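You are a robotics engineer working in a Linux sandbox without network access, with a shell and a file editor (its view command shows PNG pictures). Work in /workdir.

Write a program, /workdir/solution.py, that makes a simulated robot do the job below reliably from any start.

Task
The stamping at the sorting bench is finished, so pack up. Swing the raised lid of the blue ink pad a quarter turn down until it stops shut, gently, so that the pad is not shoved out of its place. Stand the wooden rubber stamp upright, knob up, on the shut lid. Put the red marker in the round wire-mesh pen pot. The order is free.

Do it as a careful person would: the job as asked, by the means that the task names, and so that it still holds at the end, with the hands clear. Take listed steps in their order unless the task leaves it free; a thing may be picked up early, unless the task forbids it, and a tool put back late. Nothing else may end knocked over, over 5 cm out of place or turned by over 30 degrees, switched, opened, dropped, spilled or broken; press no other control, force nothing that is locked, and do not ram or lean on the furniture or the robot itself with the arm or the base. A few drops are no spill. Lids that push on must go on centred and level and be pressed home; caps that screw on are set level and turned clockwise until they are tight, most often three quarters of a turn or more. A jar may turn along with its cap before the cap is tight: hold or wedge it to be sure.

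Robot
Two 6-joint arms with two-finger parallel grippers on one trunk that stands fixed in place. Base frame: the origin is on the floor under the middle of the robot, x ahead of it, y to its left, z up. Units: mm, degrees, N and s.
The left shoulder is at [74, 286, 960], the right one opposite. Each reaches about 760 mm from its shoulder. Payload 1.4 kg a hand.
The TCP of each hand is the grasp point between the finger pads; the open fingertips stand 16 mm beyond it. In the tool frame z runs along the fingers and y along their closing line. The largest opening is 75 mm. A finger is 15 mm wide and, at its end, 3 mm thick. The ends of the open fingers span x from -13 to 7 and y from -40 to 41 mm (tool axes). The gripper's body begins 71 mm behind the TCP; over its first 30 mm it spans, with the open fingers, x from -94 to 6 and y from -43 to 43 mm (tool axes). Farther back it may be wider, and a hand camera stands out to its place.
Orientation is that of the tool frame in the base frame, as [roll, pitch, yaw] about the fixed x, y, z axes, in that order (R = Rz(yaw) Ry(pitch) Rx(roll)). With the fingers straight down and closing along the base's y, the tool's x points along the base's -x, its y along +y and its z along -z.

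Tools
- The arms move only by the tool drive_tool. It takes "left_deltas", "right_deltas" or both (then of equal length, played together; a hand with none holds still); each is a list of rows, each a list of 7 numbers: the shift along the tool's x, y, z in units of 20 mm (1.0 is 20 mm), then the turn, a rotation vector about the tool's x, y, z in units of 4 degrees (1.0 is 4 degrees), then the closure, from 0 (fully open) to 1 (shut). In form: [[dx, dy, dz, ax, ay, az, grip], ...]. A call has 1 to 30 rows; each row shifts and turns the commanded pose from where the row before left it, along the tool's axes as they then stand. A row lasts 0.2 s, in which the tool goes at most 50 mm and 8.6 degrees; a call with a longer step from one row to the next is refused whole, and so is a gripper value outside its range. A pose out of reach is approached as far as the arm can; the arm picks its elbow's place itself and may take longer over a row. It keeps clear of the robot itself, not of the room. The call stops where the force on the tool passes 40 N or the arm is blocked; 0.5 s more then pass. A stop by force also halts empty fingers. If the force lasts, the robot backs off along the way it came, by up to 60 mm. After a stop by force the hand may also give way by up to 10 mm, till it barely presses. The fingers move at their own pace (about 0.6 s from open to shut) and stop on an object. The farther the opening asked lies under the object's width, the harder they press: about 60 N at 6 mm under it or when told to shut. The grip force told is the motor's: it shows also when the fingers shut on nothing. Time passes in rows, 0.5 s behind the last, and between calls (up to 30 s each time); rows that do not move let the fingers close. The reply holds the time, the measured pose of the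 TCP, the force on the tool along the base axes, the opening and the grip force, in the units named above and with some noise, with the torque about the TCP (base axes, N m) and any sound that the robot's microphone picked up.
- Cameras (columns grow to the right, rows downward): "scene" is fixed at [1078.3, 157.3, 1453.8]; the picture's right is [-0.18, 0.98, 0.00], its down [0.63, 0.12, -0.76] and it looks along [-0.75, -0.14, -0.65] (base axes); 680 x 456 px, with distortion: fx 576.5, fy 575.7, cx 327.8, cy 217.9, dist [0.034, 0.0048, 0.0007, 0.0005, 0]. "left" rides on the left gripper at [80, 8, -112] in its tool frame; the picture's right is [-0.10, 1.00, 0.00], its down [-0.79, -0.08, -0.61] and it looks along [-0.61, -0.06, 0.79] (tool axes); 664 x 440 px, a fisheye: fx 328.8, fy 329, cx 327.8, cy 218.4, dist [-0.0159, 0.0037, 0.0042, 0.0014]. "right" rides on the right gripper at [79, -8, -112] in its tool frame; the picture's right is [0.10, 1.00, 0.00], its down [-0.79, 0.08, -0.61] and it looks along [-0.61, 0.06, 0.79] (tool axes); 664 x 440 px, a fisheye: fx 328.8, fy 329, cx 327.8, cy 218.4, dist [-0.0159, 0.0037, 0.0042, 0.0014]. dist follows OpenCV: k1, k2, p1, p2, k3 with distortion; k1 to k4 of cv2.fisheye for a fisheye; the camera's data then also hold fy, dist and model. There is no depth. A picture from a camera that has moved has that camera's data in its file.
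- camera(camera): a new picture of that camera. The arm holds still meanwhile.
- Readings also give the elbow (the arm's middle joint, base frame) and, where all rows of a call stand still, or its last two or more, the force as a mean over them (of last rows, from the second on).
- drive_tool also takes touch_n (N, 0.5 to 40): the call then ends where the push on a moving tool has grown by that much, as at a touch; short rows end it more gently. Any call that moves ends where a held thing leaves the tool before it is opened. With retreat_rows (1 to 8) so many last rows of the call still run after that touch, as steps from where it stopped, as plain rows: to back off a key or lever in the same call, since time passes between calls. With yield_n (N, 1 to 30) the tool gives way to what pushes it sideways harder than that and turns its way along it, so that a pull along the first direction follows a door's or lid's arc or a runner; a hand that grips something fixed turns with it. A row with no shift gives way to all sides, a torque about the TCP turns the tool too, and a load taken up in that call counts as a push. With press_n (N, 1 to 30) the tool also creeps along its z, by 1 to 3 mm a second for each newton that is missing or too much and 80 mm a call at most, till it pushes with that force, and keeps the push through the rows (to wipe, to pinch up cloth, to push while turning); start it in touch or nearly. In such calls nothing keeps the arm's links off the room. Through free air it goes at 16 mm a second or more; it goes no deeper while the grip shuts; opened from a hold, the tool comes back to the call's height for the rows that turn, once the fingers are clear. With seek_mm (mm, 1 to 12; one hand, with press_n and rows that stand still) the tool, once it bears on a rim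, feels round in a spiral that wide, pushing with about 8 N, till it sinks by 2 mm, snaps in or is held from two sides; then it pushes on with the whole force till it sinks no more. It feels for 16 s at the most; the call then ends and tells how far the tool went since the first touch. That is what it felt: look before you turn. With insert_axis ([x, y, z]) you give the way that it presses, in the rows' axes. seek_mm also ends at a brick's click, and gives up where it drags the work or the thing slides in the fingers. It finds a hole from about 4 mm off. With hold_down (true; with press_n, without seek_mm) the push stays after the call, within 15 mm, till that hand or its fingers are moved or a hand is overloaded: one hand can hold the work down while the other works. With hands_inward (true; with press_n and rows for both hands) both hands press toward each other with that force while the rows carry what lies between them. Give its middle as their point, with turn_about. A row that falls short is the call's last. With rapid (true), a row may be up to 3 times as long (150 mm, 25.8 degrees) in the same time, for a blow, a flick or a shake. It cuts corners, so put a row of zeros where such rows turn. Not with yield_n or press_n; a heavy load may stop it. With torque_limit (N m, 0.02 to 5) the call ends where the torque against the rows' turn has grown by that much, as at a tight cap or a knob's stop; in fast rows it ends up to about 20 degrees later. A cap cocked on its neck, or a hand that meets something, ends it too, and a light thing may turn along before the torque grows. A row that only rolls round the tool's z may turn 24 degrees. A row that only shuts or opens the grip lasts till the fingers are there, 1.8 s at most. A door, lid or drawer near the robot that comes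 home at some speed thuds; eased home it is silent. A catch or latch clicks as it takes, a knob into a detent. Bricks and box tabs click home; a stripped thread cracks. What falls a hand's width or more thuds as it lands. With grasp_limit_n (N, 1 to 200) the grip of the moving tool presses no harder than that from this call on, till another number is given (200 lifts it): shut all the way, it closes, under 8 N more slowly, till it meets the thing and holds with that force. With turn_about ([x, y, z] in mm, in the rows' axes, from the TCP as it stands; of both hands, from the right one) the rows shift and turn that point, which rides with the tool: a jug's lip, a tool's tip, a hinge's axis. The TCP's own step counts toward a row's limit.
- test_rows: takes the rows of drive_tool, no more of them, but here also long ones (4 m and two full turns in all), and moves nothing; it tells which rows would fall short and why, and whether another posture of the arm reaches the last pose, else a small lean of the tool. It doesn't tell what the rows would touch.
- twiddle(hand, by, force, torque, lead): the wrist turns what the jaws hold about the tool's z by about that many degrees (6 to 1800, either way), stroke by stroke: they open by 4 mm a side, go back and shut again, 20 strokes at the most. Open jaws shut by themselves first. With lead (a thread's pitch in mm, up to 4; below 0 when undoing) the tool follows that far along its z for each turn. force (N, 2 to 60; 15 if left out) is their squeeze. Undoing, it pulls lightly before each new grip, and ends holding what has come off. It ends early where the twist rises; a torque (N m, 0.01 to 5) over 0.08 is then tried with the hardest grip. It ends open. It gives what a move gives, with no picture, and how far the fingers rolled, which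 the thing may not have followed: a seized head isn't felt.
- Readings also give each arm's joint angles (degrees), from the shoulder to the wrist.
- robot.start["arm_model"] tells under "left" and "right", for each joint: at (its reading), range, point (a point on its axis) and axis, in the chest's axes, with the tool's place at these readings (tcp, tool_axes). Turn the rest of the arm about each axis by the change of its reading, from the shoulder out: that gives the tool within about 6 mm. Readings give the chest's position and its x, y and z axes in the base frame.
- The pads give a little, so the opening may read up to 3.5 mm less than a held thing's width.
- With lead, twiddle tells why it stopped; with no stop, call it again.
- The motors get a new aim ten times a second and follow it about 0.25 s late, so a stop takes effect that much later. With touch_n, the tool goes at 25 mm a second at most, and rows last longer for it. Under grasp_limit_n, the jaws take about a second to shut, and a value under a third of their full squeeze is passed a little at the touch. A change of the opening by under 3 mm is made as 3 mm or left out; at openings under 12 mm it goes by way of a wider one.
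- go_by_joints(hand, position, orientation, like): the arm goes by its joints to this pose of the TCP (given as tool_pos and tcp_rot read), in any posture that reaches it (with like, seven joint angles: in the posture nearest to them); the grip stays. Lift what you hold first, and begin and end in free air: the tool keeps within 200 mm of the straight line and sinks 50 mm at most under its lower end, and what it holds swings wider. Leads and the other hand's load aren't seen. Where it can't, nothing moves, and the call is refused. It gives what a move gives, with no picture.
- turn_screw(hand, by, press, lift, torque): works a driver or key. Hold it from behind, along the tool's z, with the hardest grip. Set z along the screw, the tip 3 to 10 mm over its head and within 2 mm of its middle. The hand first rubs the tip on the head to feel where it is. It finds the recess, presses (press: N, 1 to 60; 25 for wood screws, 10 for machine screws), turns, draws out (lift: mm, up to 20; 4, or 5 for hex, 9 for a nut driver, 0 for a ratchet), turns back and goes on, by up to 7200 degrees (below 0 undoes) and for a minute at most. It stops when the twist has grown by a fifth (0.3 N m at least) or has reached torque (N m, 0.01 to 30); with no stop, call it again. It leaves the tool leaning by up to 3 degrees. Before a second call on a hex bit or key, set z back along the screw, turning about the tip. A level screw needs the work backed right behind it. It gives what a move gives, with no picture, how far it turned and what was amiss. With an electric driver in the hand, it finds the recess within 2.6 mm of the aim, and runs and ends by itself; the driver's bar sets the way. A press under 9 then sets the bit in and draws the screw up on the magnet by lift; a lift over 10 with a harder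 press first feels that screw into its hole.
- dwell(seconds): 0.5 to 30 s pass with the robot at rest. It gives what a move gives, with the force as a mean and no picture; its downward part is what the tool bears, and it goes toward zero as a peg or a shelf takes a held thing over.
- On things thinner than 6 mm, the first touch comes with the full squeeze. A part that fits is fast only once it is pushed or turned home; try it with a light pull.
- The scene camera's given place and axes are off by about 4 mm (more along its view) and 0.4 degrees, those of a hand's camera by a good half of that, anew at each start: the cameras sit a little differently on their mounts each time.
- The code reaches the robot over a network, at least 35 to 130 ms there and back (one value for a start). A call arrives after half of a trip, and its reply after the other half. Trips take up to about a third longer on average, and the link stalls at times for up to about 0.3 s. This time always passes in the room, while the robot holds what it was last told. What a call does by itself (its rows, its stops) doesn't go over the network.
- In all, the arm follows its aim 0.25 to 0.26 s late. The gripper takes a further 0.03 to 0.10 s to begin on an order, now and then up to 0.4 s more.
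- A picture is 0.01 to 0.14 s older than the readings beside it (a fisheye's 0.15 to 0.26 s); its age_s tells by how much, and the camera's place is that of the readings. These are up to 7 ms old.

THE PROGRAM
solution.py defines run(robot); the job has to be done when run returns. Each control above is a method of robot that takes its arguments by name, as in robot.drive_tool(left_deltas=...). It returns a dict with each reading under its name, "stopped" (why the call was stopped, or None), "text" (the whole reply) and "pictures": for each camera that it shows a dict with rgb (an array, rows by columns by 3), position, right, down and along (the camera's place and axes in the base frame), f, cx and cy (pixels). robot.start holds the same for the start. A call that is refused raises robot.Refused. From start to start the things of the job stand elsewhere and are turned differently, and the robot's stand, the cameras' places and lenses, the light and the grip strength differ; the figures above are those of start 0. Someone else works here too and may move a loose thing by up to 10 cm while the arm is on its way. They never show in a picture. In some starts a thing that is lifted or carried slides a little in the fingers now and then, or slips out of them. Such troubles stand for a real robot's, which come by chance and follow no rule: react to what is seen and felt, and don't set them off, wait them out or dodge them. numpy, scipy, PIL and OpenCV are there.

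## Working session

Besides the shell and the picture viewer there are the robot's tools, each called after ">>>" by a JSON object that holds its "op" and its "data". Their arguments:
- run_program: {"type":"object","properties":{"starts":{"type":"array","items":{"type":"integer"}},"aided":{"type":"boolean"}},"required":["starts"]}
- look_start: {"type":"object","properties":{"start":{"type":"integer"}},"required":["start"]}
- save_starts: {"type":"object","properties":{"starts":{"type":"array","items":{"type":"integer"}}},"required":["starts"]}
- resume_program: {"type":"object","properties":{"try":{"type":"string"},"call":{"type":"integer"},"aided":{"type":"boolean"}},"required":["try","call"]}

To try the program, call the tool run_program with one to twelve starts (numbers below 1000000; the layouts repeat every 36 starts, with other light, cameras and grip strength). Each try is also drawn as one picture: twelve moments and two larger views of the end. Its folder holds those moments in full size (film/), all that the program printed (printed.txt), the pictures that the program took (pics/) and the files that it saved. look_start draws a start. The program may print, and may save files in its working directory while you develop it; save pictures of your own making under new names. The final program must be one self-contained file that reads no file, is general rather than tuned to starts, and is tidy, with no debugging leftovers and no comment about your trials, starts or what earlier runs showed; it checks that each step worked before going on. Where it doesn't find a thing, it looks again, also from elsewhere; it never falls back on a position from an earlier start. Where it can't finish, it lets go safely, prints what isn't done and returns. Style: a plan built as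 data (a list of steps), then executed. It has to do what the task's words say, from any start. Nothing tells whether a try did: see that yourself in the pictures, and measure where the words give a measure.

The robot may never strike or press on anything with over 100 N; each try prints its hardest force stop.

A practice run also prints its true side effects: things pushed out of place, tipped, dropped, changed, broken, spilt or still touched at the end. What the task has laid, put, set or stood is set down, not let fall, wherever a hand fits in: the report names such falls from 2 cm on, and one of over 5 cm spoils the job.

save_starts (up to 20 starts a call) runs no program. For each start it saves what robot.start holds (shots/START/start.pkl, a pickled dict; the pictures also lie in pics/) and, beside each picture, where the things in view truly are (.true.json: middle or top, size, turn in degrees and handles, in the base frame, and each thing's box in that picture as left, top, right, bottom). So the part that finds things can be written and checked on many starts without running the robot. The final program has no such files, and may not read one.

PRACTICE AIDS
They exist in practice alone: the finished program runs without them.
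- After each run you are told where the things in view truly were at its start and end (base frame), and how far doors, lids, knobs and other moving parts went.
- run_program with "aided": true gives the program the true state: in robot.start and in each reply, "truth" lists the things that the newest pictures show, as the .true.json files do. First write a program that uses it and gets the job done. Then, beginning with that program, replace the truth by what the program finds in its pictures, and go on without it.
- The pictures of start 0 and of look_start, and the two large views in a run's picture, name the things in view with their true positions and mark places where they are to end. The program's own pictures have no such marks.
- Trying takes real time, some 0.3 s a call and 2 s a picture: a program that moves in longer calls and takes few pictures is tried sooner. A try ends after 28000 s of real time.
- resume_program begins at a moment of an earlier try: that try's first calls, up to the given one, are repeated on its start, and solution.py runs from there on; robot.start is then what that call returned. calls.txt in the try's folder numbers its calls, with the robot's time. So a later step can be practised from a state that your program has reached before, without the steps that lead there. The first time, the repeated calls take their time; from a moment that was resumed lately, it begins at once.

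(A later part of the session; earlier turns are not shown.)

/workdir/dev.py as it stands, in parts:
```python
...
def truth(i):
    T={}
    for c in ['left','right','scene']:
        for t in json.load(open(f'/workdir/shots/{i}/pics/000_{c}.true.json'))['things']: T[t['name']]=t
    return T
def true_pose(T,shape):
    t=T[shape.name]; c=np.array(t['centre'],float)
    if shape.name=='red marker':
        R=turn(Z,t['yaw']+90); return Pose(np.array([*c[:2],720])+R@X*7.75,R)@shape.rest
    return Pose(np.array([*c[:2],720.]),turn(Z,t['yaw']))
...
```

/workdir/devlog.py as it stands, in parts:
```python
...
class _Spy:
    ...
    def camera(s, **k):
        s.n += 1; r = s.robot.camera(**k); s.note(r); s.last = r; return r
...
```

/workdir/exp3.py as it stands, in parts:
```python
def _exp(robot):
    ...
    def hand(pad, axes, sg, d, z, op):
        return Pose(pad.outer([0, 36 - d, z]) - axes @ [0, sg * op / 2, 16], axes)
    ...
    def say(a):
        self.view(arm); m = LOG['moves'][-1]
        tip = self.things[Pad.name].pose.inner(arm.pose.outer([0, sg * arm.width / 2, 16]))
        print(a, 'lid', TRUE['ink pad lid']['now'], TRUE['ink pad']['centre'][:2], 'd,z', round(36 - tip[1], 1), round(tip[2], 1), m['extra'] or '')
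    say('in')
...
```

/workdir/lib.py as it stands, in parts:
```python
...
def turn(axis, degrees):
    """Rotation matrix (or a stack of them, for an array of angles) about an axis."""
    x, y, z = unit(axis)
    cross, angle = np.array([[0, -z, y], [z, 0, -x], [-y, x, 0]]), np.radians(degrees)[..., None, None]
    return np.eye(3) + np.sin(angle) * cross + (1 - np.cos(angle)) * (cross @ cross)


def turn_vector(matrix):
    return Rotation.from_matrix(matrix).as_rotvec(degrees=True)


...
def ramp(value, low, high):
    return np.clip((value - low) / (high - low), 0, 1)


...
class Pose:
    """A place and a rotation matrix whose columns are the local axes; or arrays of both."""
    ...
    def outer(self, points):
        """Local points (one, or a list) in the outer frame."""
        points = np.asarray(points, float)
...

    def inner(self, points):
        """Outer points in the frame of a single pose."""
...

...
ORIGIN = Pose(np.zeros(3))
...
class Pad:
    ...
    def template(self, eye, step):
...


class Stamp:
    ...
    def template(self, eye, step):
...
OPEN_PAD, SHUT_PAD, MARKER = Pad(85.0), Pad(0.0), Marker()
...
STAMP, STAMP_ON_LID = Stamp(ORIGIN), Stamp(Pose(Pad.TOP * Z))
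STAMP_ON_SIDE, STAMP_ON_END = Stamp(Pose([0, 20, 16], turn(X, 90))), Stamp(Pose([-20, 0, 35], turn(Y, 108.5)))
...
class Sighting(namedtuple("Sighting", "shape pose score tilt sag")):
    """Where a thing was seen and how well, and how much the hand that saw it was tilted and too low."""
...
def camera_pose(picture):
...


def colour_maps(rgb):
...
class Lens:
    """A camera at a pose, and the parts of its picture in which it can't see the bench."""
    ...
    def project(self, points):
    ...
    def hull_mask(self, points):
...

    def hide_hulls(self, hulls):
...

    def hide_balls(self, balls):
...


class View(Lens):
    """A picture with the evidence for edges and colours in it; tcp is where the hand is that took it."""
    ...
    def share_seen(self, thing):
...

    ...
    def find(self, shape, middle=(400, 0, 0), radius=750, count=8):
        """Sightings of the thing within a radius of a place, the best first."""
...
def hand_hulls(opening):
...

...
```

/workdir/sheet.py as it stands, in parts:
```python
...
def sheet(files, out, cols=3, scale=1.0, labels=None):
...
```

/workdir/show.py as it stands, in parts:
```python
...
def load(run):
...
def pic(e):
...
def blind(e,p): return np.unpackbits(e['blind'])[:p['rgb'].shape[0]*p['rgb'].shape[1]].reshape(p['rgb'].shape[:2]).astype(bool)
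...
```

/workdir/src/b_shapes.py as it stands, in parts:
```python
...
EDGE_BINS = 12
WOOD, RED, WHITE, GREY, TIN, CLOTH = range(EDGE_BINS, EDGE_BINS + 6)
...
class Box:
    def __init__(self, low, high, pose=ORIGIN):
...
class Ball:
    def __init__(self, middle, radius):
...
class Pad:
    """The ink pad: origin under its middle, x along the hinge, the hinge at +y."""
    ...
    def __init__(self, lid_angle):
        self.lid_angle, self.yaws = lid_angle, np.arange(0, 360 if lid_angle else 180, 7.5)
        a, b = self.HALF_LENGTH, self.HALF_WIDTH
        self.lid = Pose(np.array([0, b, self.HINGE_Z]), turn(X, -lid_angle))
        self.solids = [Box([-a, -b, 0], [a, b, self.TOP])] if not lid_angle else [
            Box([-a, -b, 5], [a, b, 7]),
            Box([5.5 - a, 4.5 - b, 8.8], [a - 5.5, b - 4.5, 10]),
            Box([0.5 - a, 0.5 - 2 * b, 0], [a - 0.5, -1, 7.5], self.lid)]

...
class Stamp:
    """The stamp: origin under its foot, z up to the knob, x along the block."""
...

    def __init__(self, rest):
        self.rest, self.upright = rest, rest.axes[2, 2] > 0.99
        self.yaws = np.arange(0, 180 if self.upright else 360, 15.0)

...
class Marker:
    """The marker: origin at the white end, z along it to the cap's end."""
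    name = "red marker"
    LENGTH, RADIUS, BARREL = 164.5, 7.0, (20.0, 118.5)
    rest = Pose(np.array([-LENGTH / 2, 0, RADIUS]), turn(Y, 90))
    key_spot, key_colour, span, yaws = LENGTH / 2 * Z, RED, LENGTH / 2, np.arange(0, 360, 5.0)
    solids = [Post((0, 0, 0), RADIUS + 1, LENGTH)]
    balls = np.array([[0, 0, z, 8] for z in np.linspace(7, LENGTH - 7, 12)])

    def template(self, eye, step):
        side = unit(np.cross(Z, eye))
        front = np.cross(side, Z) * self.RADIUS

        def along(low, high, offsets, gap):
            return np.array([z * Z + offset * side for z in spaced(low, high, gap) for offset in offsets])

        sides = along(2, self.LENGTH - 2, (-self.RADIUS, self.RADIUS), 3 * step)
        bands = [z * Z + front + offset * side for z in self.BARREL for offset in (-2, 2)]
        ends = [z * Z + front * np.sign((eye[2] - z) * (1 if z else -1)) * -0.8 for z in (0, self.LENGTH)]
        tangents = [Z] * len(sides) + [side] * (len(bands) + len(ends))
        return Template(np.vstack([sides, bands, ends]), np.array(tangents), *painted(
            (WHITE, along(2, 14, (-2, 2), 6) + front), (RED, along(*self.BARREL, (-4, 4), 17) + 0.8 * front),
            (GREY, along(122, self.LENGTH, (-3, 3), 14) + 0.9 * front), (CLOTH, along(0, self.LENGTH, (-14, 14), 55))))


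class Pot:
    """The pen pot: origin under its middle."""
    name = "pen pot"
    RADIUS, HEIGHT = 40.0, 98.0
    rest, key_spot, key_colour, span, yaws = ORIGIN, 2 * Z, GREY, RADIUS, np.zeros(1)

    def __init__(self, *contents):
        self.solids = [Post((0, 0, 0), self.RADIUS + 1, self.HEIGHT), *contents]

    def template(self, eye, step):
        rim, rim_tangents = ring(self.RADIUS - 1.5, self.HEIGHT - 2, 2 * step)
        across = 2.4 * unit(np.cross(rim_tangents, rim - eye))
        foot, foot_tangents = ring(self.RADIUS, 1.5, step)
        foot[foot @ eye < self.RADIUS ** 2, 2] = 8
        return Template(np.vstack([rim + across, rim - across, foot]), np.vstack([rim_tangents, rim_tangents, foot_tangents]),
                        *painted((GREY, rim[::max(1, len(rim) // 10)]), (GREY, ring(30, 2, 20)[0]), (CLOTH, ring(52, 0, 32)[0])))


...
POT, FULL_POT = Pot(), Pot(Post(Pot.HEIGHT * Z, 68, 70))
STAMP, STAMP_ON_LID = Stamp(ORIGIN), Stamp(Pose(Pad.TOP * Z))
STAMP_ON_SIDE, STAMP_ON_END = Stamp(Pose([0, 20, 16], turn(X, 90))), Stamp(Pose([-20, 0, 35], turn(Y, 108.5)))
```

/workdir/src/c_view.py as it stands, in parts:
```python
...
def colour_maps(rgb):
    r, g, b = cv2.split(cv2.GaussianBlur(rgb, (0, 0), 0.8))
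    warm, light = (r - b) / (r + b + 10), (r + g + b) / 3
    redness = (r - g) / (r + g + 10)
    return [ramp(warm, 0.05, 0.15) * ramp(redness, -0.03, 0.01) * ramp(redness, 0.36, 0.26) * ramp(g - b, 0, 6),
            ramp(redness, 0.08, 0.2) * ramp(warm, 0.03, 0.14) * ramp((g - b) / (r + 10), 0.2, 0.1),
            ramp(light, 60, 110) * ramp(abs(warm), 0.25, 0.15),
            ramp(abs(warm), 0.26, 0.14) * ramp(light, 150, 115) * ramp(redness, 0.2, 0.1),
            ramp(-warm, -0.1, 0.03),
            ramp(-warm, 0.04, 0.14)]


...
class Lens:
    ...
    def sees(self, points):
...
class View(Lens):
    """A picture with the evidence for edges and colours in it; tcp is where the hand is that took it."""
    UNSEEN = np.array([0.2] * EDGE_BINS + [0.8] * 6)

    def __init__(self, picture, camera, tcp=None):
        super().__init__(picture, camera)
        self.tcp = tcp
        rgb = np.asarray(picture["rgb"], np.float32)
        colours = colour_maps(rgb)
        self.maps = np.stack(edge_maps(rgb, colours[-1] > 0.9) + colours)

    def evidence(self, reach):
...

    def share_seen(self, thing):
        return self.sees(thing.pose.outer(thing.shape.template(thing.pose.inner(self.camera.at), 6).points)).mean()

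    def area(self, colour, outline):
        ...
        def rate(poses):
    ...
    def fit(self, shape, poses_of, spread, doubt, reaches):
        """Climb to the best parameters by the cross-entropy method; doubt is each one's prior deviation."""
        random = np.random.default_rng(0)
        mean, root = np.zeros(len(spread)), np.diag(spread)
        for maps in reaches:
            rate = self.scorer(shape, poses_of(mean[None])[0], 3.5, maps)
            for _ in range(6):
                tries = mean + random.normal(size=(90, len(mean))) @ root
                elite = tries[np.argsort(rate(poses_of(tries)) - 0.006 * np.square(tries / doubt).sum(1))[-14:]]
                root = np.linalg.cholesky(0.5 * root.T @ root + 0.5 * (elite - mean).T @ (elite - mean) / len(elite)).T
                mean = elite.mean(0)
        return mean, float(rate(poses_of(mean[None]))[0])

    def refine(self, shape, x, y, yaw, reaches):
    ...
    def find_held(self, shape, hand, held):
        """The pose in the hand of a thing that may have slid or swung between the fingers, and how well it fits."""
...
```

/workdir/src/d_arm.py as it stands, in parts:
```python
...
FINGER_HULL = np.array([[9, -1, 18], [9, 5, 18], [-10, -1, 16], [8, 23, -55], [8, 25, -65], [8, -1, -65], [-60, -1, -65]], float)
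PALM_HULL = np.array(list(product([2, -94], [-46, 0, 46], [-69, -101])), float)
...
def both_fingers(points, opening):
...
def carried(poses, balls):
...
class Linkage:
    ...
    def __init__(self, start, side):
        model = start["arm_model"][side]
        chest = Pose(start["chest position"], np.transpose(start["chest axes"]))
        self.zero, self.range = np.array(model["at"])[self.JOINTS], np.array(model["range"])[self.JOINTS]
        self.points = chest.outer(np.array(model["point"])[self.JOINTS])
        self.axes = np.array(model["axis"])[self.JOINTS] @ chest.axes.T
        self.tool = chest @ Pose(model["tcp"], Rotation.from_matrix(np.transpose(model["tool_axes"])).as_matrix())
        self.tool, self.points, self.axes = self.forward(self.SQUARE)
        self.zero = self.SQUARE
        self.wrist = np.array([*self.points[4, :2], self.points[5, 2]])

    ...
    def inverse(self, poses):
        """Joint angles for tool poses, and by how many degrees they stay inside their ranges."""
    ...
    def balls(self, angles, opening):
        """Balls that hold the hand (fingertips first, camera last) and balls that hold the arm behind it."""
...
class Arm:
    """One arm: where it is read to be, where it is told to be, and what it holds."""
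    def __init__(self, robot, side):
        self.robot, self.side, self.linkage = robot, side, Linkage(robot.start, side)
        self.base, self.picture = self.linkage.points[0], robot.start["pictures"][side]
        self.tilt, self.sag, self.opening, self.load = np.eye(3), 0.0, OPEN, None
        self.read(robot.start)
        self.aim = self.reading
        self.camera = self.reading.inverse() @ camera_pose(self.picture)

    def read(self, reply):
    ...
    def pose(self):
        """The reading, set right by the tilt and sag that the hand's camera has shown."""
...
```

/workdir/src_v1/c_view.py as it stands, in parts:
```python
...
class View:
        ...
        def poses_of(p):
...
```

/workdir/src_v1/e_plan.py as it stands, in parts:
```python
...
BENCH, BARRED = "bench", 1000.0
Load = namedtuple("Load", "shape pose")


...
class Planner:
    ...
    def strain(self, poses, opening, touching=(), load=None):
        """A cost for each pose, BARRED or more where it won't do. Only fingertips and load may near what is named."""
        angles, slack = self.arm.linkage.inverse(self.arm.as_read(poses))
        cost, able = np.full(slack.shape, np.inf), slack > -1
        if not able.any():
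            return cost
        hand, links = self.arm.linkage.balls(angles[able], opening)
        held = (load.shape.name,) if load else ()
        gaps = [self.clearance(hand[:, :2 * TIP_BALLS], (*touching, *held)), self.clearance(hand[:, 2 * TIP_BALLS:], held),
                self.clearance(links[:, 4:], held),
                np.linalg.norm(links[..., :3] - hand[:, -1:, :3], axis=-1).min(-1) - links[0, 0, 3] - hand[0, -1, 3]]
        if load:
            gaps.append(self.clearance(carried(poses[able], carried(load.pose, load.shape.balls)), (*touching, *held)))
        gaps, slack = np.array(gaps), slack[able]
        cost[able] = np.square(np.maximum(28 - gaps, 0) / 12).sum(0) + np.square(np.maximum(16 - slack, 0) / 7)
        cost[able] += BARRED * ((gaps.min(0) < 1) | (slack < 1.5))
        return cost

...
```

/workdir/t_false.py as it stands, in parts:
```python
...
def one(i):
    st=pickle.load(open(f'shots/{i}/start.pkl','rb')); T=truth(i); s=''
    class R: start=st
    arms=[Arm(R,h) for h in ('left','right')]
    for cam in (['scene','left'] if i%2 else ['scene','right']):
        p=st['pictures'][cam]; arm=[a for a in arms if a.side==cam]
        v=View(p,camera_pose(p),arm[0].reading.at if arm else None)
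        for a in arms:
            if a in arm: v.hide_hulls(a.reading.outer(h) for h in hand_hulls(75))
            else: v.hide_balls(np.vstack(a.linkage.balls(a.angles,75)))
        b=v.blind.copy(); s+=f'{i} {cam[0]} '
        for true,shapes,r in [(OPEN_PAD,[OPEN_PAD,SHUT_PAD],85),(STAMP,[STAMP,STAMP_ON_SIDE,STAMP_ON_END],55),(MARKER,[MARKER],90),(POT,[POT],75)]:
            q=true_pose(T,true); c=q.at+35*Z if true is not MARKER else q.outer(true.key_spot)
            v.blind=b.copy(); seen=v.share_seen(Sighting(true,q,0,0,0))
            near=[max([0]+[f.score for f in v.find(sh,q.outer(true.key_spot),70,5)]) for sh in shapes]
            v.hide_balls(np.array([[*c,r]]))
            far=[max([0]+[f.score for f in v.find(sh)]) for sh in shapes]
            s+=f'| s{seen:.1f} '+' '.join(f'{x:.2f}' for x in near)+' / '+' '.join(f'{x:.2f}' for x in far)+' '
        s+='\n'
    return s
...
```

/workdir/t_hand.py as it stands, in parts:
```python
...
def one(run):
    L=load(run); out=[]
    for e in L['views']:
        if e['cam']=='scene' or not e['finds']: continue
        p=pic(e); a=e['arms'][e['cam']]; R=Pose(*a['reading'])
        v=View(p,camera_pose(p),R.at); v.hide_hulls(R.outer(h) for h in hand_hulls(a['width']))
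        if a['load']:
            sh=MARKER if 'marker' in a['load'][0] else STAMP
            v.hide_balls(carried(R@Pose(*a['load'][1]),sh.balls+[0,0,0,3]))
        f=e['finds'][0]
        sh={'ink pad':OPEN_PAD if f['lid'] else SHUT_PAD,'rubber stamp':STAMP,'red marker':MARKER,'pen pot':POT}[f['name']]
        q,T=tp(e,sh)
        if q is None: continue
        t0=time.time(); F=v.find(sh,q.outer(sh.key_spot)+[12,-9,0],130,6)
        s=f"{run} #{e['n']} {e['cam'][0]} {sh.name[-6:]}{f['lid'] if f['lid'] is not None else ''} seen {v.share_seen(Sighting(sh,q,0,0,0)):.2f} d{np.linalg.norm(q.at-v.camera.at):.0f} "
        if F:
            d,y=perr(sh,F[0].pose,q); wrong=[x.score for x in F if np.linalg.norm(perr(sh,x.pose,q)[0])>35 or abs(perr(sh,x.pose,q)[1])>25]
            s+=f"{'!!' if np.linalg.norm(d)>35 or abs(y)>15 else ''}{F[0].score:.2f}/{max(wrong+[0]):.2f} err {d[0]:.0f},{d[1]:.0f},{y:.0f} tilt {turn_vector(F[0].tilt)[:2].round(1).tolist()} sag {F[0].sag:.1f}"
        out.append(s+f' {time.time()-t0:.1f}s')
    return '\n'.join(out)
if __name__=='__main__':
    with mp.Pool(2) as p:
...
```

```bash
cat /tmp/bash_jobs.1000/640e2c7b0bd4/stdout /tmp/bash_jobs.1000/640e2c7b0bd4/stderr
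```

```text
1 l | s.5 .33 .39 / .51 .41 | s1.0 .63 .36 .19 / .55 .29 .63 | s1.0 .57 / .25 | s.7 .39 / .17 
3 l | s.6 .42 .40 / .47 .45 | s.9 .78 .28 .46 / .55 .25 .59 | s1.0 .66 / .18 | s.0 .17 / .20 
5 l | s.7 .52 .44 / .44 .47 | s1.0 .72 .42 .39 / .57 .23 .50 | s1.0 .50 / .20 | s.7 .40 / .19 
7 l | s.6 .42 .53 / .42 .46 | s1.0 .77 .27 .42 / .47 .28 .48 | s1.0 .60 / .14 | s1.0 .57 / .19 
9 l | s.2 .33 .17 / .49 .42 | s1.0 .79 .27 .81 / .44 .25 .45 | s1.0 .63 / .14 | s1.0 .62 / .19 
11 l | s.6 .27 .23 / .53 .44 | s1.0 .70 .26 .38 / .54 .27 .64 | s1.0 .47 / .20 | s1.0 .64 / .17 
13 l | s.0 .13 .13 / .50 .49 | s.0 .13 .13 .13 / .53 .28 .56 | s1.0 .54 / .30 | s1.0 .61 / .13 
15 l | s.4 .31 .30 / .43 .46 | s.0 .13 .13 .13 / .51 .29 .60 | s1.0 .63 / .19 | s1.0 .66 / .24 
17 l | s.3 .21 .30 / .40 .44 | s.9 .63 .30 .31 / .52 .23 .49 | s1.0 .64 / .15 | s.0 .16 / .19 
19 l | s.2 .22 .21 / .49 .45 | s1.0 .76 .22 .47 / .57 .22 .54 | s1.0 .58 / .26 | s.9 .60 / .18 
21 l | s.2 .38 .45 / .48 .45 | s1.0 .67 .25 .42 / .55 .25 .63 | s1.0 .62 / .24 | s.7 .51 / .17 
23 l | s1.0 .50 .36 / .35 .45 | s1.0 .69 .29 .42 / .54 .24 .59 | s.5 .31 / .17 | s1.0 .59 / .18 
25 l | s.4 .28 .36 / .50 .43 | s1.0 .74 .26 .48 / .61 .25 .55 | s1.0 .69 / .17 | s.7 .36 / .15 
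27 l | s.2 .31 .33 / .47 .42 | s1.0 .64 .46 .32 / .55 .27 .64 | s1.0 .67 / .20 | s1.0 .61 / .19 
29 l | s.8 .51 .43 / .51 .47 | s1.0 .73 .43 .38 / .55 .25 .51 | s1.0 .61 / .26 | s.5 .35 / .17 
31 l | s.2 .21 .26 / .50 .42 | s1.0 .73 .45 .38 / .52 .24 .47 | s1.0 .60 / .15 | s1.0 .64 / .16 
33 l | s.6 .41 .35 / .52 .46 | s1.0 .73 .45 .40 / .59 .22 .49 | s1.0 .45 / .21 | s.5 .37 / .19 
35 l | s.3 .30 .26 / .46 .49 | s1.0 .68 .24 .33 / .17 .23 .28 | s1.0 .72 / .21 | s.8 .52 / .17 
0 r | s.9 .60 .45 / .56 .53 | s1.0 .70 .44 .47 / .55 .25 .61 | s.5 .30 / .17 | s1.0 .67 / .18 
2 r | s1.0 .62 .68 / .62 .57 | s1.0 .76 .27 .42 / .50 .25 .64 | s.0 .16 / .16 | s1.0 .68 / .30 
4 r | s1.0 .65 .44 / .40 .43 | s1.0 .78 .28 .44 / .59 .22 .59 | s1.0 .66 / .21 | s1.0 .45 / .19 
6 r | s1.0 .65 .66 / .37 .48 | s.8 .65 .30 .29 / .30 .26 .30 | s.5 .44 / .17 | s1.0 .63 / .13 
8 r | s1.0 .65 .60 / .49 .45 | s1.0 .80 .21 .49 / .33 .22 .64 | s.8 .58 / .14 | s1.0 .70 / .20 
10 r | s.9 .66 .44 / .59 .46 | s1.0 .72 .30 .27 / .53 .32 .68 | s.0 .24 / .12 | s1.0 .66 / .15 
12 r | s1.0 .63 .45 / .46 .44 | s1.0 .76 .26 .50 / .55 .32 .56 | s.1 .30 / .14 | s1.0 .69 / .17 
14 r | s1.0 .60 .62 / .49 .47 | s1.0 .77 .26 .36 / .64 .27 .61 | s1.0 .61 / .20 | s1.0 .74 / .21 
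16 r | s1.0 .66 .36 / .47 .43 | s.6 .46 .22 .51 / .50 .27 .53 | s.0 .14 / .12 | s1.0 .70 / .17 
18 r | s1.0 .62 .61 / .47 .45 | s1.0 .80 .18 .34 / .15 .32 .17 | s.9 .66 / .16 | s1.0 .70 / .19 
20 r | s1.0 .63 .66 / .37 .40 | s.5 .36 .23 .23 / .29 .20 .29 | s1.0 .77 / .15 | s1.0 .71 / .17 
22 r | s.8 .48 .43 / .47 .47 | s1.0 .73 .33 .33 / .50 .21 .47 | s.5 .36 / .26 | s1.0 .61 / .27 
24 r | s1.0 .69 .67 / .39 .43 | s1.0 .77 .28 .65 / .56 .29 .62 | s.0 .13 / .15 | s1.0 .62 / .17 
26 r | s.9 .48 .53 / .44 .43 | s1.0 .79 .20 .27 / .41 .23 .52 | s.3 .35 / .17 | s1.0 .58 / .18 
28 r | s1.0 .51 .62 / .47 .47 | s1.0 .75 .28 .39 / .53 .26 .61 | s.5 .33 / .19 | s1.0 .52 / .26 
30 r | s1.0 .65 .63 / .54 .44 | s1.0 .72 .21 .29 / .46 .24 .50 | s.3 .30 / .23 | s1.0 .59 / .22 
32 r | s1.0 .67 .71 / .47 .45 | s1.0 .79 .36 .35 / .32 .26 .39 | s.3 .27 / .15 | s1.0 .67 / .23 
34 r | s.9 .55 .36 / .40 .46 | s.8 .77 .31 .44 / .27 .30 .24 | s.8 .57 / .17 | s1.0 .65 / .17 
0 s | s1.0 .66 .57 / .33 .43 | s1.0 .67 .58 .34 / .21 .18 .24 | s1.0 .82 / .17 | s1.0 .54 / .14 
1 s | s1.0 .70 .43 / .28 .39 | s1.0 .73 .26 .46 / .18 .18 .21 | s1.0 .84 / .17 | s1.0 .63 / .13 
2 s | s1.0 .70 .63 / .38 .37 | s1.0 .77 .30 .37 / .27 .25 .42 | s1.0 .84 / .15 | s1.0 .65 / .15 
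3 s | s1.0 .66 .51 / .37 .42 | s1.0 .71 .22 .47 / .15 .18 .27 | s1.0 .80 / .14 | s1.0 .57 / .19 
4 s | s1.0 .63 .53 / .33 .42 | s1.0 .69 .28 .26 / .18 .19 .20 | s1.0 .81 / .15 | s1.0 .60 / .14 
5 s | s1.0 .67 .55 / .37 .36 | s1.0 .74 .25 .32 / .20 .13 .20 | s1.0 .84 / .17 | s1.0 .63 / .14 
6 s | s1.0 .65 .48 / .39 .39 | s1.0 .71 .26 .29 / .13 .13 .14 | s1.0 .82 / .16 | s1.0 .66 / .15 
7 s | s1.0 .62 .53 / .35 .41 | s1.0 .68 .26 .26 / .24 .19 .22 | s1.0 .81 / .16 | s1.0 .64 / .13 
8 s | s1.0 .66 .51 / .35 .47 | s1.0 .50 .19 .32 / .22 .20 .22 | s1.0 .80 / .14 | s1.0 .39 / .15 
9 s | s1.0 .60 .45 / .43 .39 | s1.0 .60 .48 .25 / .25 .17 .20 | s1.0 .82 / .16 | s1.0 .62 / .17 
10 s | s1.0 .59 .55 / .40 .39 | s1.0 .61 .47 .33 / .22 .23 .30 | s1.0 .79 / .16 | s1.0 .48 / .14 
11 s | s1.0 .71 .48 / .34 .42 | s1.0 .66 .23 .55 / .19 .17 .22 | s1.0 .84 / .15 | s1.0 .50 / .14 
12 s | s1.0 .65 .50 / .30 .34 | s1.0 .70 .37 .32 / .13 .15 .13 | s1.0 .83 / .15 | s1.0 .62 / .13 
13 s | s1.0 .62 .52 / .36 .41 | s1.0 .31 .22 .34 / .16 .18 .19 | s1.0 .80 / .14 | s1.0 .62 / .13 
14 s | s1.0 .63 .57 / .33 .40 | s1.0 .74 .33 .36 / .21 .20 .22 | s1.0 .85 / .15 | s1.0 .53 / .16 
15 s | s1.0 .53 .48 / .36 .35 | s1.0 .39 .18 .24 / .13 .13 .24 | s1.0 .81 / .15 | s1.0 .59 / .13 
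16 s | s1.0 .64 .63 / .39 .43 | s1.0 .65 .21 .17 / .21 .29 .18 | s1.0 .80 / .16 | s1.0 .65 / .17 
17 s | s1.0 .66 .54 / .31 .37 | s1.0 .72 .30 .24 / .21 .16 .27 | s1.0 .79 / .18 | s1.0 .67 / .15 
18 s | s1.0 .68 .60 / .36 .40 | s1.0 .62 .47 .21 / .19 .19 .22 | s1.0 .79 / .16 | s1.0 .48 / .16 
19 s | s1.0 .63 .49 / .35 .42 | s1.0 .46 .26 .21 / .21 .19 .20 | s1.0 .80 / .17 | s1.0 .44 / .15 
20 s | s1.0 .58 .53 / .38 .39 | s1.0 .70 .24 .25 / .24 .22 .33 | s1.0 .77 / .15 | s1.0 .47 / .20 
21 s | s1.0 .66 .57 / .30 .31 | s1.0 .72 .23 .38 / .22 .26 .19 | s1.0 .83 / .17 | s1.0 .60 / .14 
22 s | s1.0 .64 .61 / .37 .34 | s1.0 .70 .43 .32 / .23 .23 .29 | s1.0 .82 / .14 | s1.0 .61 / .14 
23 s | s1.0 .60 .50 / .34 .41 | s1.0 .43 .21 .18 / .17 .14 .15 | s1.0 .84 / .16 | s1.0 .52 / .15 
24 s | s1.0 .65 .42 / .40 .41 | s1.0 .48 .18 .21 / .14 .17 .19 | s1.0 .84 / .17 | s1.0 .59 / .13 
25 s | s1.0 .53 .44 / .42 .41 | s1.0 .75 .24 .35 / .28 .21 .24 | s1.0 .71 / .13 | s1.0 .54 / .21 
26 s | s1.0 .61 .58 / .39 .30 | s1.0 .71 .29 .37 / .20 .26 .21 | s1.0 .81 / .17 | s1.0 .60 / .14 
27 s | s1.0 .68 .47 / .31 .36 | s1.0 .65 .18 .23 / .18 .15 .21 | s1.0 .83 / .16 | s1.0 .65 / .16 
28 s | s1.0 .53 .41 / .29 .42 | s1.0 .67 .28 .41 / .18 .19 .22 | s1.0 .79 / .16 | s1.0 .68 / .14 
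29 s | s1.0 .64 .48 / .37 .36 | s1.0 .51 .28 .23 / .14 .14 .34 | s1.0 .77 / .16 | s1.0 .65 / .14 
30 s | s1.0 .59 .41 / .32 .43 | s1.0 .76 .29 .32 / .23 .20 .24 | s1.0 .83 / .14 | s1.0 .59 / .14 
31 s | s1.0 .56 .46 / .35 .34 | s1.0 .69 .25 .31 / .18 .17 .28 | s1.0 .79 / .19 | s1.0 .63 / .13 
32 s | s1.0 .50 .37 / .36 .40 | s1.0 .38 .20 .13 / .13 .25 .14 | s1.0 .82 / .15 | s1.0 .69 / .15 
33 s | s1.0 .65 .54 / .39 .45 | s1.0 .76 .26 .69 / .22 .26 .28 | s1.0 .76 / .16 | s1.0 .65 / .13 
34 s | s1.0 .72 .69 / .33 .35 | s1.0 .80 .27 .59 / .24 .20 .21 | s1.0 .76 / .16 | s1.0 .59 / .15 
35 s | s1.0 .53 .44 / .38 .42 | s1.0 .80 .24 .41 / .14 .14 .19 | s1.0 .80 / .15 | s1.0 .60 / .15 

real	9m55.407s
user	19m6.070s
sys	0m3.858s
```

```bash
cd /workdir && export OMP_NUM_THREADS=1 OPENBLAS_NUM_THREADS=1 && cat > t_fp.py <<'E'
from dev import *
ims=[];labels=[]
for i,cam in [(1,'left'),(11,'left'),(2,'right'),(10,'right'),(14,'right'),(0,'right')]:
    st=pickle.load(open(f'shots/{i}/start.pkl','rb')); T=truth(i)
    class R: start=st
    arms=[Arm(R,h) for h in ('left','right')]
    p=st['pictures'][cam]; arm=[a for a in arms if a.side==cam]
    v=View(p,camera_pose(p),arm[0].reading.at)
    for a in arms:
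        if a in arm: v.hide_hulls(a.reading.outer(h) for h in hand_hulls(75))
        else: v.hide_balls(np.vstack(a.linkage.balls(a.angles,75)))
    b=v.blind.copy(); im=np.clip(p['rgb'][:,:,::-1]*1.3,0,255).astype(np.uint8).copy(); lab=f'{i}'
    for true,shapes,r in [(OPEN_PAD,[OPEN_PAD,SHUT_PAD],85),(STAMP,[STAMP,STAMP_ON_END],55)]:
        q=true_pose(T,true); v.blind=b.copy(); v.hide_balls(np.array([[*(q.at+35*Z),r]]))
        for sh,col in zip(shapes,[(0,255,0),(0,255,255)]):
            f=v.find(sh)[0]; pose=Pose(v.tcp+f.tilt.T@(f.pose.at+f.sag*Z-v.tcp),f.tilt.T@f.pose.axes)
            for a,c in zip(*v.project(pose.outer(sh.template(pose.inner(v.camera.at),3.5).points))): cv2.circle(im,(int(a),int(c)),1,col,-1)
            lab+=f' {f.score:.2f}@{np.linalg.norm(f.place-v.camera.at):.0f}'
    ims.append(im); labels.append(lab)
sheet(ims,'v/s.png',cols=3,scale=0.9,labels=labels)
E
python t_fp.py
```

```text
(no output)
```

View /workdir/v/s.png

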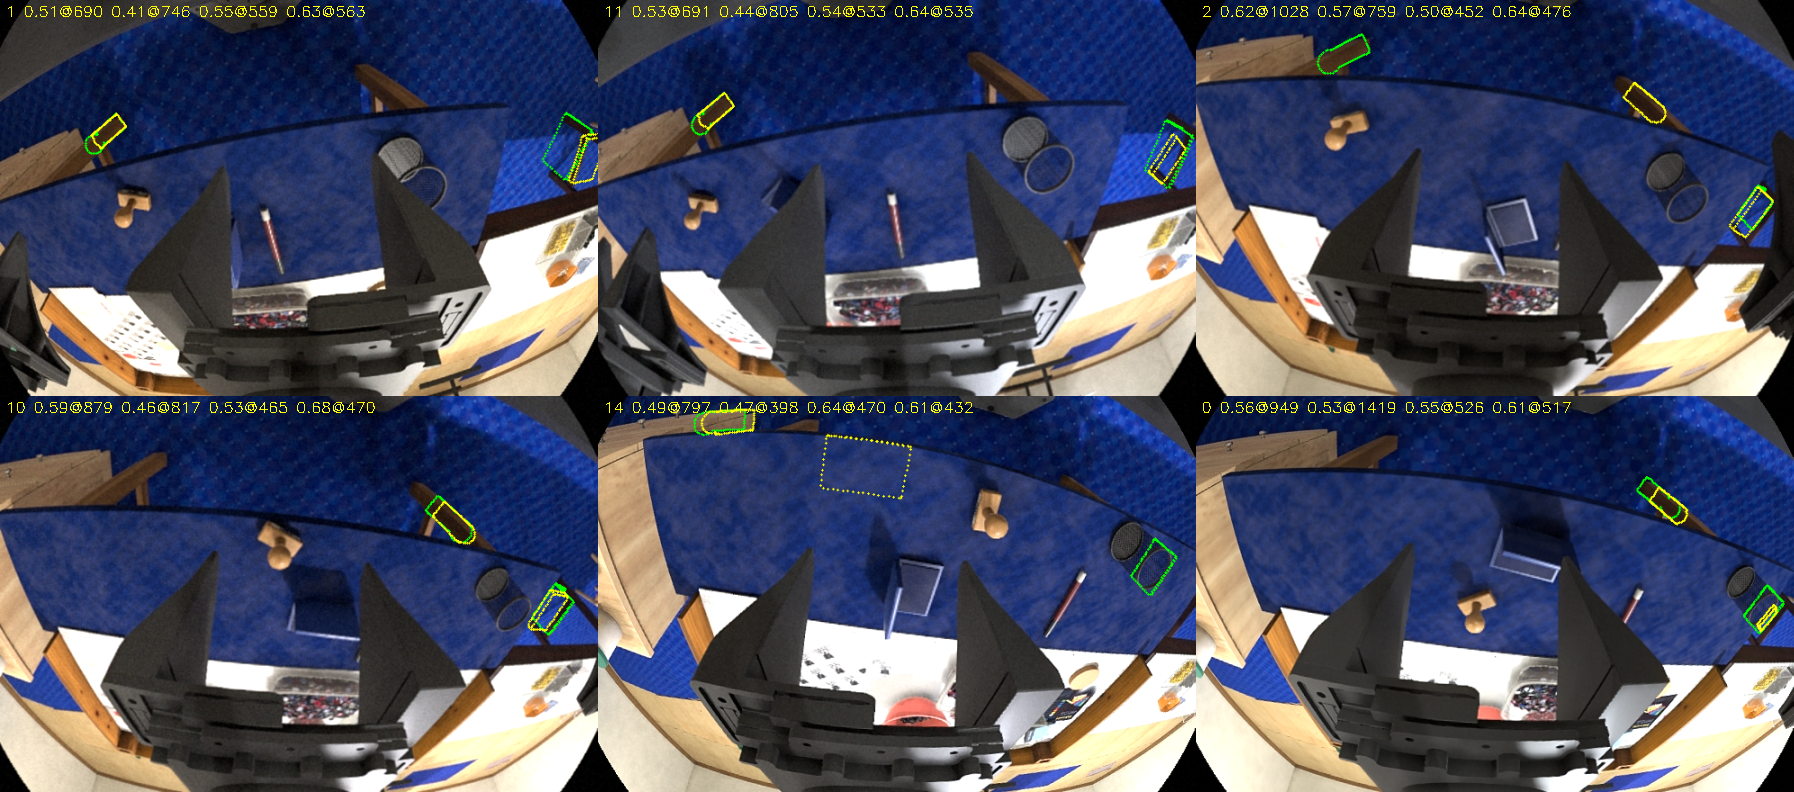

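```bash
cd /workdir && export OMP_NUM_THREADS=1 OPENBLAS_NUM_THREADS=1 && cat > t_os.py <<'E'
from t_hand import *
def one(run):
    L=load(run); out=[]
    for e in L['views']:
        tr=e['truth']; tr=tr['things'] if isinstance(tr,dict) else tr
        T={t['name']:t for t in tr or []}
        if 'ink pad' not in T or 'ink pad lid' not in T: continue
        q=true_pose(T,OPEN_PAD); now=T['ink pad lid']['now']
        if 'rubber stamp' in T and np.linalg.norm(np.array(T['rubber stamp']['centre'])-q.at)<70: continue
        p=pic(e)
        if e['cam']=='scene':
            v=View(p,camera_pose(p)); v.blind|=__import__('show').blind(e,p)
        else:
            a=e['arms'][e['cam']]; R=Pose(*a['reading'])
            if np.linalg.norm(q.at-p['position'])>330: continue
            v=View(p,camera_pose(p),R.at); v.hide_hulls(R.outer(h) for h in hand_hulls(a['width']))
            if a['load']:
                sh=MARKER if 'marker' in a['load'][0] else STAMP
                v.hide_balls(carried(R@Pose(*a['load'][1]),sh.balls+[0,0,0,3]))
        s=v.share_seen(Sighting(OPEN_PAD if now>10 else SHUT_PAD,q,0,0,0))
        if s<0.5: continue
        sc=[max([0]+[f.score for f in v.find(sh,q.at,60,6)]) for sh in (OPEN_PAD,SHUT_PAD)]
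        out.append(f"{e['cam'][0]} lid{now:.0f} {run}#{e['n']} s{s:.1f} {sc[0]:.2f} {sc[1]:.2f}")
    return '\n'.join(out)
if __name__=='__main__':
    with mp.Pool(2) as p:
        for s in p.imap(one,sys.argv[1:]): print(s,flush=True)
E
time python t_os.py 4:0 9:1 9:2 9:3 9:4 9:5 9:6 9:7 9:8 | sed 's/^[lr]/h/' | sort -k1,2 -s | paste - - -
python - <<'E'
from dev import *
o=[]
for i in range(36):
    st=pickle.load(open(f'shots/{i}/start.pkl','rb')); T=truth(i); q=true_pose(T,STAMP)
    for cam in ('scene','right'):
        p=st['pictures'][cam]; L=Lens(p,camera_pose(p)); rgb=p['rgb'].astype(np.float32); C=colour_maps(rgb)
        cl=np.median(rgb[C[-1]>0.9],axis=0)
        m=L.hull_mask(q.outer(np.array(list(product([-40,40],[-30,30],[0,80])),float)))&(C[0]>0.8)
        if m.sum()>50: o.append((cam[0],*np.percentile(rgb[m][:,0],[10,50]),cl[2],cl.mean()))
for c in 'sr':
    a=np.array([x[1:] for x in o if x[0]==c]); print(c,len(a),a.min(0),a.max(0),np.sort(a[:,0]/a[:,2]).round(2)[:8],np.sort(a[:,1]/a[:,2]).round(2)[:8])
for i,cam,uv in [(1,'left',(122,143)),(2,'right',(500,115)),(10,'right',(505,138)),(0,'right',(520,115))]:
    p=pickle.load(open(f'shots/{i}/start.pkl','rb'))['pictures'][cam]; rgb=p['rgb'].astype(np.float32); C=colour_maps(rgb)
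    print(rgb[uv[1]-2:uv[1]+3,uv[0]-2:uv[0]+3].mean((0,1)),np.median(rgb[C[-1]>0.9],axis=0))
E
```

```text
h lid-0 4:0#26 s1.0 0.39 0.74	h lid-0 4:0#29 s0.7 0.39 0.51	h lid-0 4:0#74 s0.7 0.40 0.65
h lid-0 4:0#76 s0.5 0.35 0.47	h lid-0 4:0#78 s1.0 0.45 0.79	h lid-0 4:0#89 s1.0 0.46 0.80
h lid-0 4:0#91 s1.0 0.42 0.75	h lid-0 4:0#97 s0.8 0.28 0.59	h lid-0 9:1#29 s1.0 0.46 0.65
h lid-0 9:1#32 s1.0 0.35 0.50	h lid-0 9:1#34 s1.0 0.44 0.72	h lid-0 9:1#38 s0.9 0.43 0.45
h lid-0 9:1#55 s1.0 0.30 0.43	h lid-0 9:1#92 s0.6 0.38 0.53	h lid-0 9:1#102 s1.0 0.46 0.74
h lid-0 9:1#118 s0.8 0.26 0.53	h lid-0 9:3#31 s0.8 0.37 0.69	h lid-0 9:3#35 s1.0 0.40 0.71
h lid-0 9:3#38 s1.0 0.40 0.72	h lid-0 9:3#54 s1.0 0.39 0.69	h lid-0 9:3#80 s1.0 0.37 0.68
h lid-0 9:3#82 s0.6 0.32 0.55	h lid-0 9:3#85 s0.6 0.32 0.54	h lid-0 9:3#90 s0.7 0.31 0.56
h lid-0 9:3#92 s1.0 0.42 0.73	h lid-0 9:3#95 s0.9 0.40 0.65	h lid-0 9:4#25 s1.0 0.38 0.76
h lid-0 9:4#28 s1.0 0.42 0.69	h lid-0 9:4#30 s0.9 0.38 0.66	h lid-0 9:4#33 s0.9 0.33 0.55
h lid-0 9:4#49 s0.9 0.36 0.59	h lid-0 9:4#78 s0.7 0.41 0.65	h lid-0 9:4#80 s0.7 0.40 0.63
h lid-0 9:4#90 s1.0 0.44 0.79	h lid-0 9:4#92 s1.0 0.60 0.78	h lid-0 9:4#95 s0.8 0.30 0.55
h lid-0 9:5#31 s1.0 0.43 0.64	h lid-0 9:5#35 s1.0 0.50 0.76	h lid-0 9:5#37 s0.9 0.48 0.72
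h lid-0 9:5#42 s0.8 0.36 0.57	h lid-0 9:6#27 s1.0 0.43 0.79	h lid-0 9:6#30 s1.0 0.48 0.69
h lid-0 9:6#32 s1.0 0.41 0.69	h lid-0 9:6#34 s1.0 0.42 0.68	h lid-0 9:6#47 s1.0 0.43 0.70
h lid-0 9:6#90 s0.6 0.30 0.40	h lid-0 9:6#92 s1.0 0.37 0.63	h lid-0 9:6#95 s0.9 0.37 0.56
h lid-0 9:7#26 s1.0 0.40 0.86	h lid-0 9:7#29 s1.0 0.46 0.71	h lid-0 9:7#31 s1.0 0.41 0.69
h lid-0 9:7#33 s1.0 0.37 0.44	h lid-0 9:7#46 s1.0 0.47 0.70	h lid-0 9:7#77 s1.0 0.45 0.75
h lid-0 9:7#79 s0.9 0.41 0.52	h lid-0 9:7#82 s1.0 0.42 0.82	h lid-0 9:7#91 s0.8 0.44 0.61
h lid-0 9:7#93 s0.9 0.49 0.61	h lid-0 9:7#96 s0.8 0.32 0.61	h lid-0 9:8#31 s0.9 0.48 0.71
h lid-0 9:8#85 s1.0 0.44 0.67	h lid-0 9:8#97 s1.0 0.43 0.78	h lid-0 9:8#100 s0.9 0.30 0.63
h lid180 9:2#29 s1.0 0.57 0.69	h lid180 9:2#32 s0.8 0.38 0.55	h lid180 9:2#34 s0.8 0.24 0.45
h lid180 9:2#36 s0.7 0.24 0.35	h lid180 9:2#50 s1.0 0.24 0.43	h lid85 4:0#6 s1.0 0.78 0.58
h lid85 4:0#8 s1.0 0.69 0.44	h lid85 9:1#5 s1.0 0.65 0.72	h lid85 9:1#7 s1.0 0.65 0.66
h lid85 9:2#5 s1.0 0.67 0.72	h lid85 9:2#7 s1.0 0.66 0.69	h lid85 9:3#6 s1.0 0.75 0.49
h lid85 9:3#8 s1.0 0.72 0.49	h lid85 9:4#4 s1.0 0.69 0.48	h lid85 9:4#6 s1.0 0.71 0.46
h lid85 9:5#6 s1.0 0.65 0.39	h lid85 9:5#8 s1.0 0.66 0.38	h lid85 9:6#5 s1.0 0.71 0.63
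h lid85 9:6#7 s1.0 0.70 0.62	h lid85 9:7#5 s1.0 0.66 0.72	h lid85 9:7#7 s1.0 0.68 0.68
h lid85 9:8#5 s1.0 0.65 0.68	h lid85 9:8#7 s1.0 0.63 0.67	s lid-0 4:0#54 s1.0 0.45 0.65
s lid-0 4:0#65 s1.0 0.45 0.65	s lid-0 4:0#98 s1.0 0.24 0.34	s lid-0 9:1#62 s1.0 0.39 0.68
s lid-0 9:1#78 s1.0 0.39 0.68	s lid-0 9:1#119 s1.0 0.27 0.27	s lid-0 9:3#71 s1.0 0.20 0.25
s lid-0 9:3#96 s1.0 0.31 0.31	s lid-0 9:4#56 s1.0 0.36 0.66	s lid-0 9:4#68 s1.0 0.36 0.65
s lid-0 9:4#96 s1.0 0.27 0.31	s lid-0 9:6#54 s1.0 0.36 0.66	s lid-0 9:6#66 s1.0 0.35 0.64
s lid-0 9:6#96 s1.0 0.24 0.32	s lid-0 9:7#53 s1.0 0.42 0.73	s lid-0 9:7#68 s1.0 0.41 0.72
s lid-0 9:7#97 s0.9 0.33 0.48	s lid-0 9:8#62 s1.0 0.39 0.66	s lid-0 9:8#75 s1.0 0.39 0.66
s lid-0 9:8#101 s1.0 0.27 0.30	s lid85 4:0#3 s1.0 0.66 0.56	s lid85 9:1#3 s1.0 0.69 0.44
s lid85 9:2#3 s1.0 0.70 0.63	s lid85 9:3#3 s1.0 0.66 0.53	s lid85 9:4#2 s1.0 0.64 0.54
s lid85 9:5#3 s1.0 0.67 0.56	s lid85 9:6#3 s1.0 0.66 0.49	s lid85 9:7#3 s1.0 0.63 0.54
s lid85 9:8#3 s1.0 0.67 0.50		
s 36 [ 67.         118.          65.          39.66666794] [205.1        249.5        122.          76.33333588] [0.88 0.95 1.03 1.11 1.22 1.26 1.28 1.32] [1.49 1.62 1.63 1.65 1.66 1.74 1.74 1.77]
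r 35 [ 51.         118.          61.          35.33333206] [129. 203. 103.  64.] [0.57 0.65 0.66 0.79 0.82 0.85 0.88 0.92] [1.52 1.59 1.64 1.64 1.65 1.66 1.71 1.73]
[47.16 30.36 16.2 ] [16. 30. 69.]
[31.   19.44 11.6 ] [20. 34. 74.]
[36.72 23.76 15.12] [16. 31. 73.]
[37.8  24.88 14.96] [21. 36. 80.]
real	1m22.969s
user	2m29.742s
sys	0m0.972s
```

```bash
cd /workdir && export OMP_NUM_THREADS=1 OPENBLAS_NUM_THREADS=1 && python - <<'E'
import re
s=open('src/b_shapes.py').read()
s=s.replace('''        self.lid_angle, self.yaws = lid_angle, np.arange(0, 360 if lid_angle else 180, 7.5)
''','''        self.lid_angle, self.yaws = lid_angle, np.arange(0, 360 if lid_angle else 180, 7.5)
        self.fair = 0.47 if lid_angle else 0.57
''')
s=s.replace('''    def __init__(self, rest):
        self.rest, self.upright = rest, rest.axes[2, 2] > 0.99
''','''    def __init__(self, rest, fair):
        self.rest, self.fair, self.upright = rest, fair, rest.axes[2, 2] > 0.99
''')
s=s.replace('''    key_spot, key_colour, span, yaws = LENGTH / 2 * Z, RED, LENGTH / 2, np.arange(0, 360, 5.0)''','''    key_spot, key_colour, span, yaws, fair = LENGTH / 2 * Z, RED, LENGTH / 2, np.arange(0, 360, 5.0), 0.38''')
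s=s.replace('''    rest, key_spot, key_colour, span, yaws = ORIGIN, 2 * Z, GREY, RADIUS, np.zeros(1)''','''    rest, key_spot, key_colour, span, yaws, fair = ORIGIN, 2 * Z, GREY, RADIUS, np.zeros(1), 0.32''')
s=s.replace('''STAMP, STAMP_ON_LID = Stamp(ORIGIN), Stamp(Pose(Pad.TOP * Z))
STAMP_ON_SIDE, STAMP_ON_END = Stamp(Pose([0, 20, 16], turn(X, 90))), Stamp(Pose([-20, 0, 35], turn(Y, 108.5)))''','''STAMP, STAMP_ON_LID = Stamp(ORIGIN, 0.36), Stamp(Pose(Pad.TOP * Z), 0.36)
STAMP_ON_SIDE, STAMP_ON_END = Stamp(Pose([0, 20, 16], turn(X, 90)), 0.39), Stamp(Pose([-20, 0, 35], turn(Y, 108.5)), 0.43)''')
open('src/b_shapes.py','w').write(s)
s=open('src/c_view.py').read()
s=s.replace("ramp(redness, 0.36, 0.26) * ramp(g - b, 0, 6),","ramp(redness, 0.36, 0.26) * ramp(g - b, 0, 6) * ramp(r, 45, 75),")
s=s.replace('''    def share_seen(self, thing):
        return self.sees(thing.pose.outer(thing.shape.template(thing.pose.inner(self.camera.at), 6).points)).mean()
''','''    def share_seen(self, shape, pose):
        return self.sees(pose.outer(shape.template(pose.inner(self.camera.at), 6).points)).mean()
''')
s=s.replace('''        """Climb to the best parameters by the cross-entropy method; doubt is each one's prior deviation."""''','''        """Climb to the best parameters by the cross-entropy method; doubt is each one's prior deviation.
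        The score is 0 for no evidence at all, and 1 for a fair match of the part that is in sight."""''')
s=s.replace('''        return mean, float(rate(poses_of(mean[None]))[0])
''','''        poses = poses_of(mean[None])
        share = max(self.share_seen(shape, poses[0]), 0.65)
        return mean, float(rate(poses)[0] - self.NO_EVIDENCE) / (shape.fair - self.NO_EVIDENCE) / share
''')
s=s.replace('''    UNSEEN = np.array([0.2] * EDGE_BINS + [0.8] * 6)
''','''    UNSEEN, NO_EVIDENCE = np.array([0.2] * EDGE_BINS + [0.8] * 6), 0.2 * 0.8 ** 2
''')
open('src/c_view.py','w').write(s)
s=open('src/e_plan.py').read()
s=s.replace('''Load = namedtuple("Load", "shape pose")
''','''

class Load(namedtuple("Load", "shape pose")):
    """A thing and its pose in the hand."""

    @property
    def balls(self):
        return carried(self.pose, self.shape.balls)
''')
s=s.replace("carried(poses[able], carried(load.pose, load.shape.balls))","carried(poses[able], load.balls)")
open('src/e_plan.py','w').write(s)
E
./build.sh; cat > t_held.py <<'E'
from t_hand import *
from show import mkview
def one(run):
    L=load(run); out=[]; ims=[]
    for e in L['views']:
        if e['cam']=='scene': continue
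        a=e['arms'][e['cam']]
        if not a['load'] or e['where'][-1] not in ('pick',): continue
        p=pic(e); R=Pose(*a['reading']); cam=R.inverse()@camera_pose(p)
        v=View(p,cam); v.hide_hulls([*both_fingers(FINGER_HULL,a['width']),PALM_HULL])
        sh=MARKER if 'marker' in a['load'][0] else STAMP; H=Pose(*a['load'][1])
        res=[]
        for pert in [(0,0,0,0),(5,-4,0,0),(0,0,15,0),(-6,0,-20,0)]:
            H0=Pose([pert[0],0,pert[1]],turn(Y,pert[2]))@H
            h,s=v.find_held(sh,ORIGIN,H0); d=h@H.inverse()
            res.append(f"{s:.2f} {d.at.round().astype(int).tolist()}{turn_vector(d.axes).round().astype(int).tolist()}".replace(' ',''))
            if not any(pert): h0=h
        im=np.clip(p['rgb'][:,:,::-1]*1.4,0,255).astype(np.uint8).copy()
        for pose,col in((H,(0,255,255)),(h0,(0,255,0))):
            for x,y in zip(*v.project(pose.outer(sh.template(pose.inner(v.camera.at),3.5).points))): cv2.circle(im,(int(x),int(y)),1,col,-1)
        ims.append((f"{run}#{e['n']}",im[:,150:520]))
        out.append(f"{run}#{e['n']} {sh.name[-6:]} s{v.share_seen(sh,H):.1f} "+' | '.join(res))
    return out,ims
if __name__=='__main__':
    I=[]
    with mp.Pool(2) as p:
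        for o,ims in p.imap(one,sys.argv[1:]): print('\n'.join(o),flush=True); I+=ims
    sheet([i for _,i in I],'v/s.png',cols=5,scale=0.9,labels=[l for l,_ in I])
E
python t_held.py 4:0 9:1 9:2 9:3 9:4 9:6 9:7 9:8
```

```text
4:0#47 marker s0.6 1.20[-6,5,5][-1,0,1] | 1.01[-2,5,-2][-1,1,1] | 1.20[-6,5,5][0,0,0] | 1.23[-7,4,5][-2,0,1]
4:0#89  stamp s0.7 2.15[-1,0,2][-1,2,1] | 2.16[1,0,1][-2,0,0] | 2.15[0,0,2][-2,2,0] | 2.14[6,3,5][3,-6,-1]
9:1#55 marker s0.5 2.25[-1,-1,0][-2,0,1] | 2.27[-1,0,0][-1,1,1] | 2.25[-1,-1,0][-3,1,2] | 2.23[-1,0,0][-1,0,1]
9:1#100  stamp s0.8 1.97[11,-6,2][-2,-14,0] | 1.98[12,-6,2][-2,-15,0] | 1.84[10,-6,3][-2,-13,0] | 1.97[11,-6,3][-2,-14,0]
9:2#50 marker s0.5 1.06[-5,-2,7][2,1,6] | 0.73[-3,-2,2][0,1,6] | 0.83[-4,-2,4][-1,2,7] | 0.84[-5,-2,7][1,0,5]
9:3#54 marker s0.5 0.63[-1,-7,-2][-2,2,6] | 0.59[1,-6,-6][-1,3,6] | 0.47[0,-8,2][-1,10,9] | 0.60[-4,-7,5][0,0,6]
9:3#90  stamp s0.9 2.61[0,2,1][1,0,1] | 2.69[1,2,0][1,-1,1] | 2.37[0,2,1][2,0,1] | 2.41[1,2,0][0,-8,1]
9:4#49 marker s0.6 1.09[-4,-1,5][2,1,4] | 1.08[-3,-1,4][2,0,4] | 1.07[-2,2,0][2,0,-2] | 1.35[-5,2,8][3,-1,-3]
9:4#90  stamp s0.8 2.67[0,-1,0][0,1,1] | 2.72[1,-1,-2][0,-1,1] | 2.61[0,-1,0][0,1,1] | 2.68[0,-1,-1][0,0,1]
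9:6#47 marker s0.5 1.78[-4,2,6][0,0,-1] | 1.80[-4,2,6][1,0,-1] | 1.75[-4,2,6][1,0,-1] | 1.74[-4,2,6][2,0,-1]
9:6#90  stamp s0.7 2.80[-3,0,4][1,3,1] | 2.78[-1,-1,2][1,1,1] | 2.64[-3,0,4][1,3,1] | 2.76[-2,-1,3][1,2,1]
9:7#46 marker s0.4 1.06[-6,2,8][-1,-1,4] | 0.88[-2,3,0][1,0,1] | 0.93[5,3,3][-1,20,-2] | 0.90[-8,1,8][0,-4,-1]
9:7#91  stamp s0.8 2.35[-2,-4,2][4,1,1] | 2.36[-2,-4,2][4,1,0] | 2.36[-2,-4,2][4,1,0] | 2.38[-3,-4,3][4,1,1]
9:8#55 marker s0.5 1.36[-3,-2,4][1,0,0] | 1.35[-3,0,4][6,0,-4] | 0.98[-2,-4,3][1,3,6] | 1.32[-4,-1,6][2,0,-1]
9:8#95  stamp s0.8 2.20[10,4,4][4,-12,3] | 2.07[10,1,4][1,-13,3] | 2.11[10,1,4][1,-12,3] | 2.09[10,3,4][3,-12,3]
```

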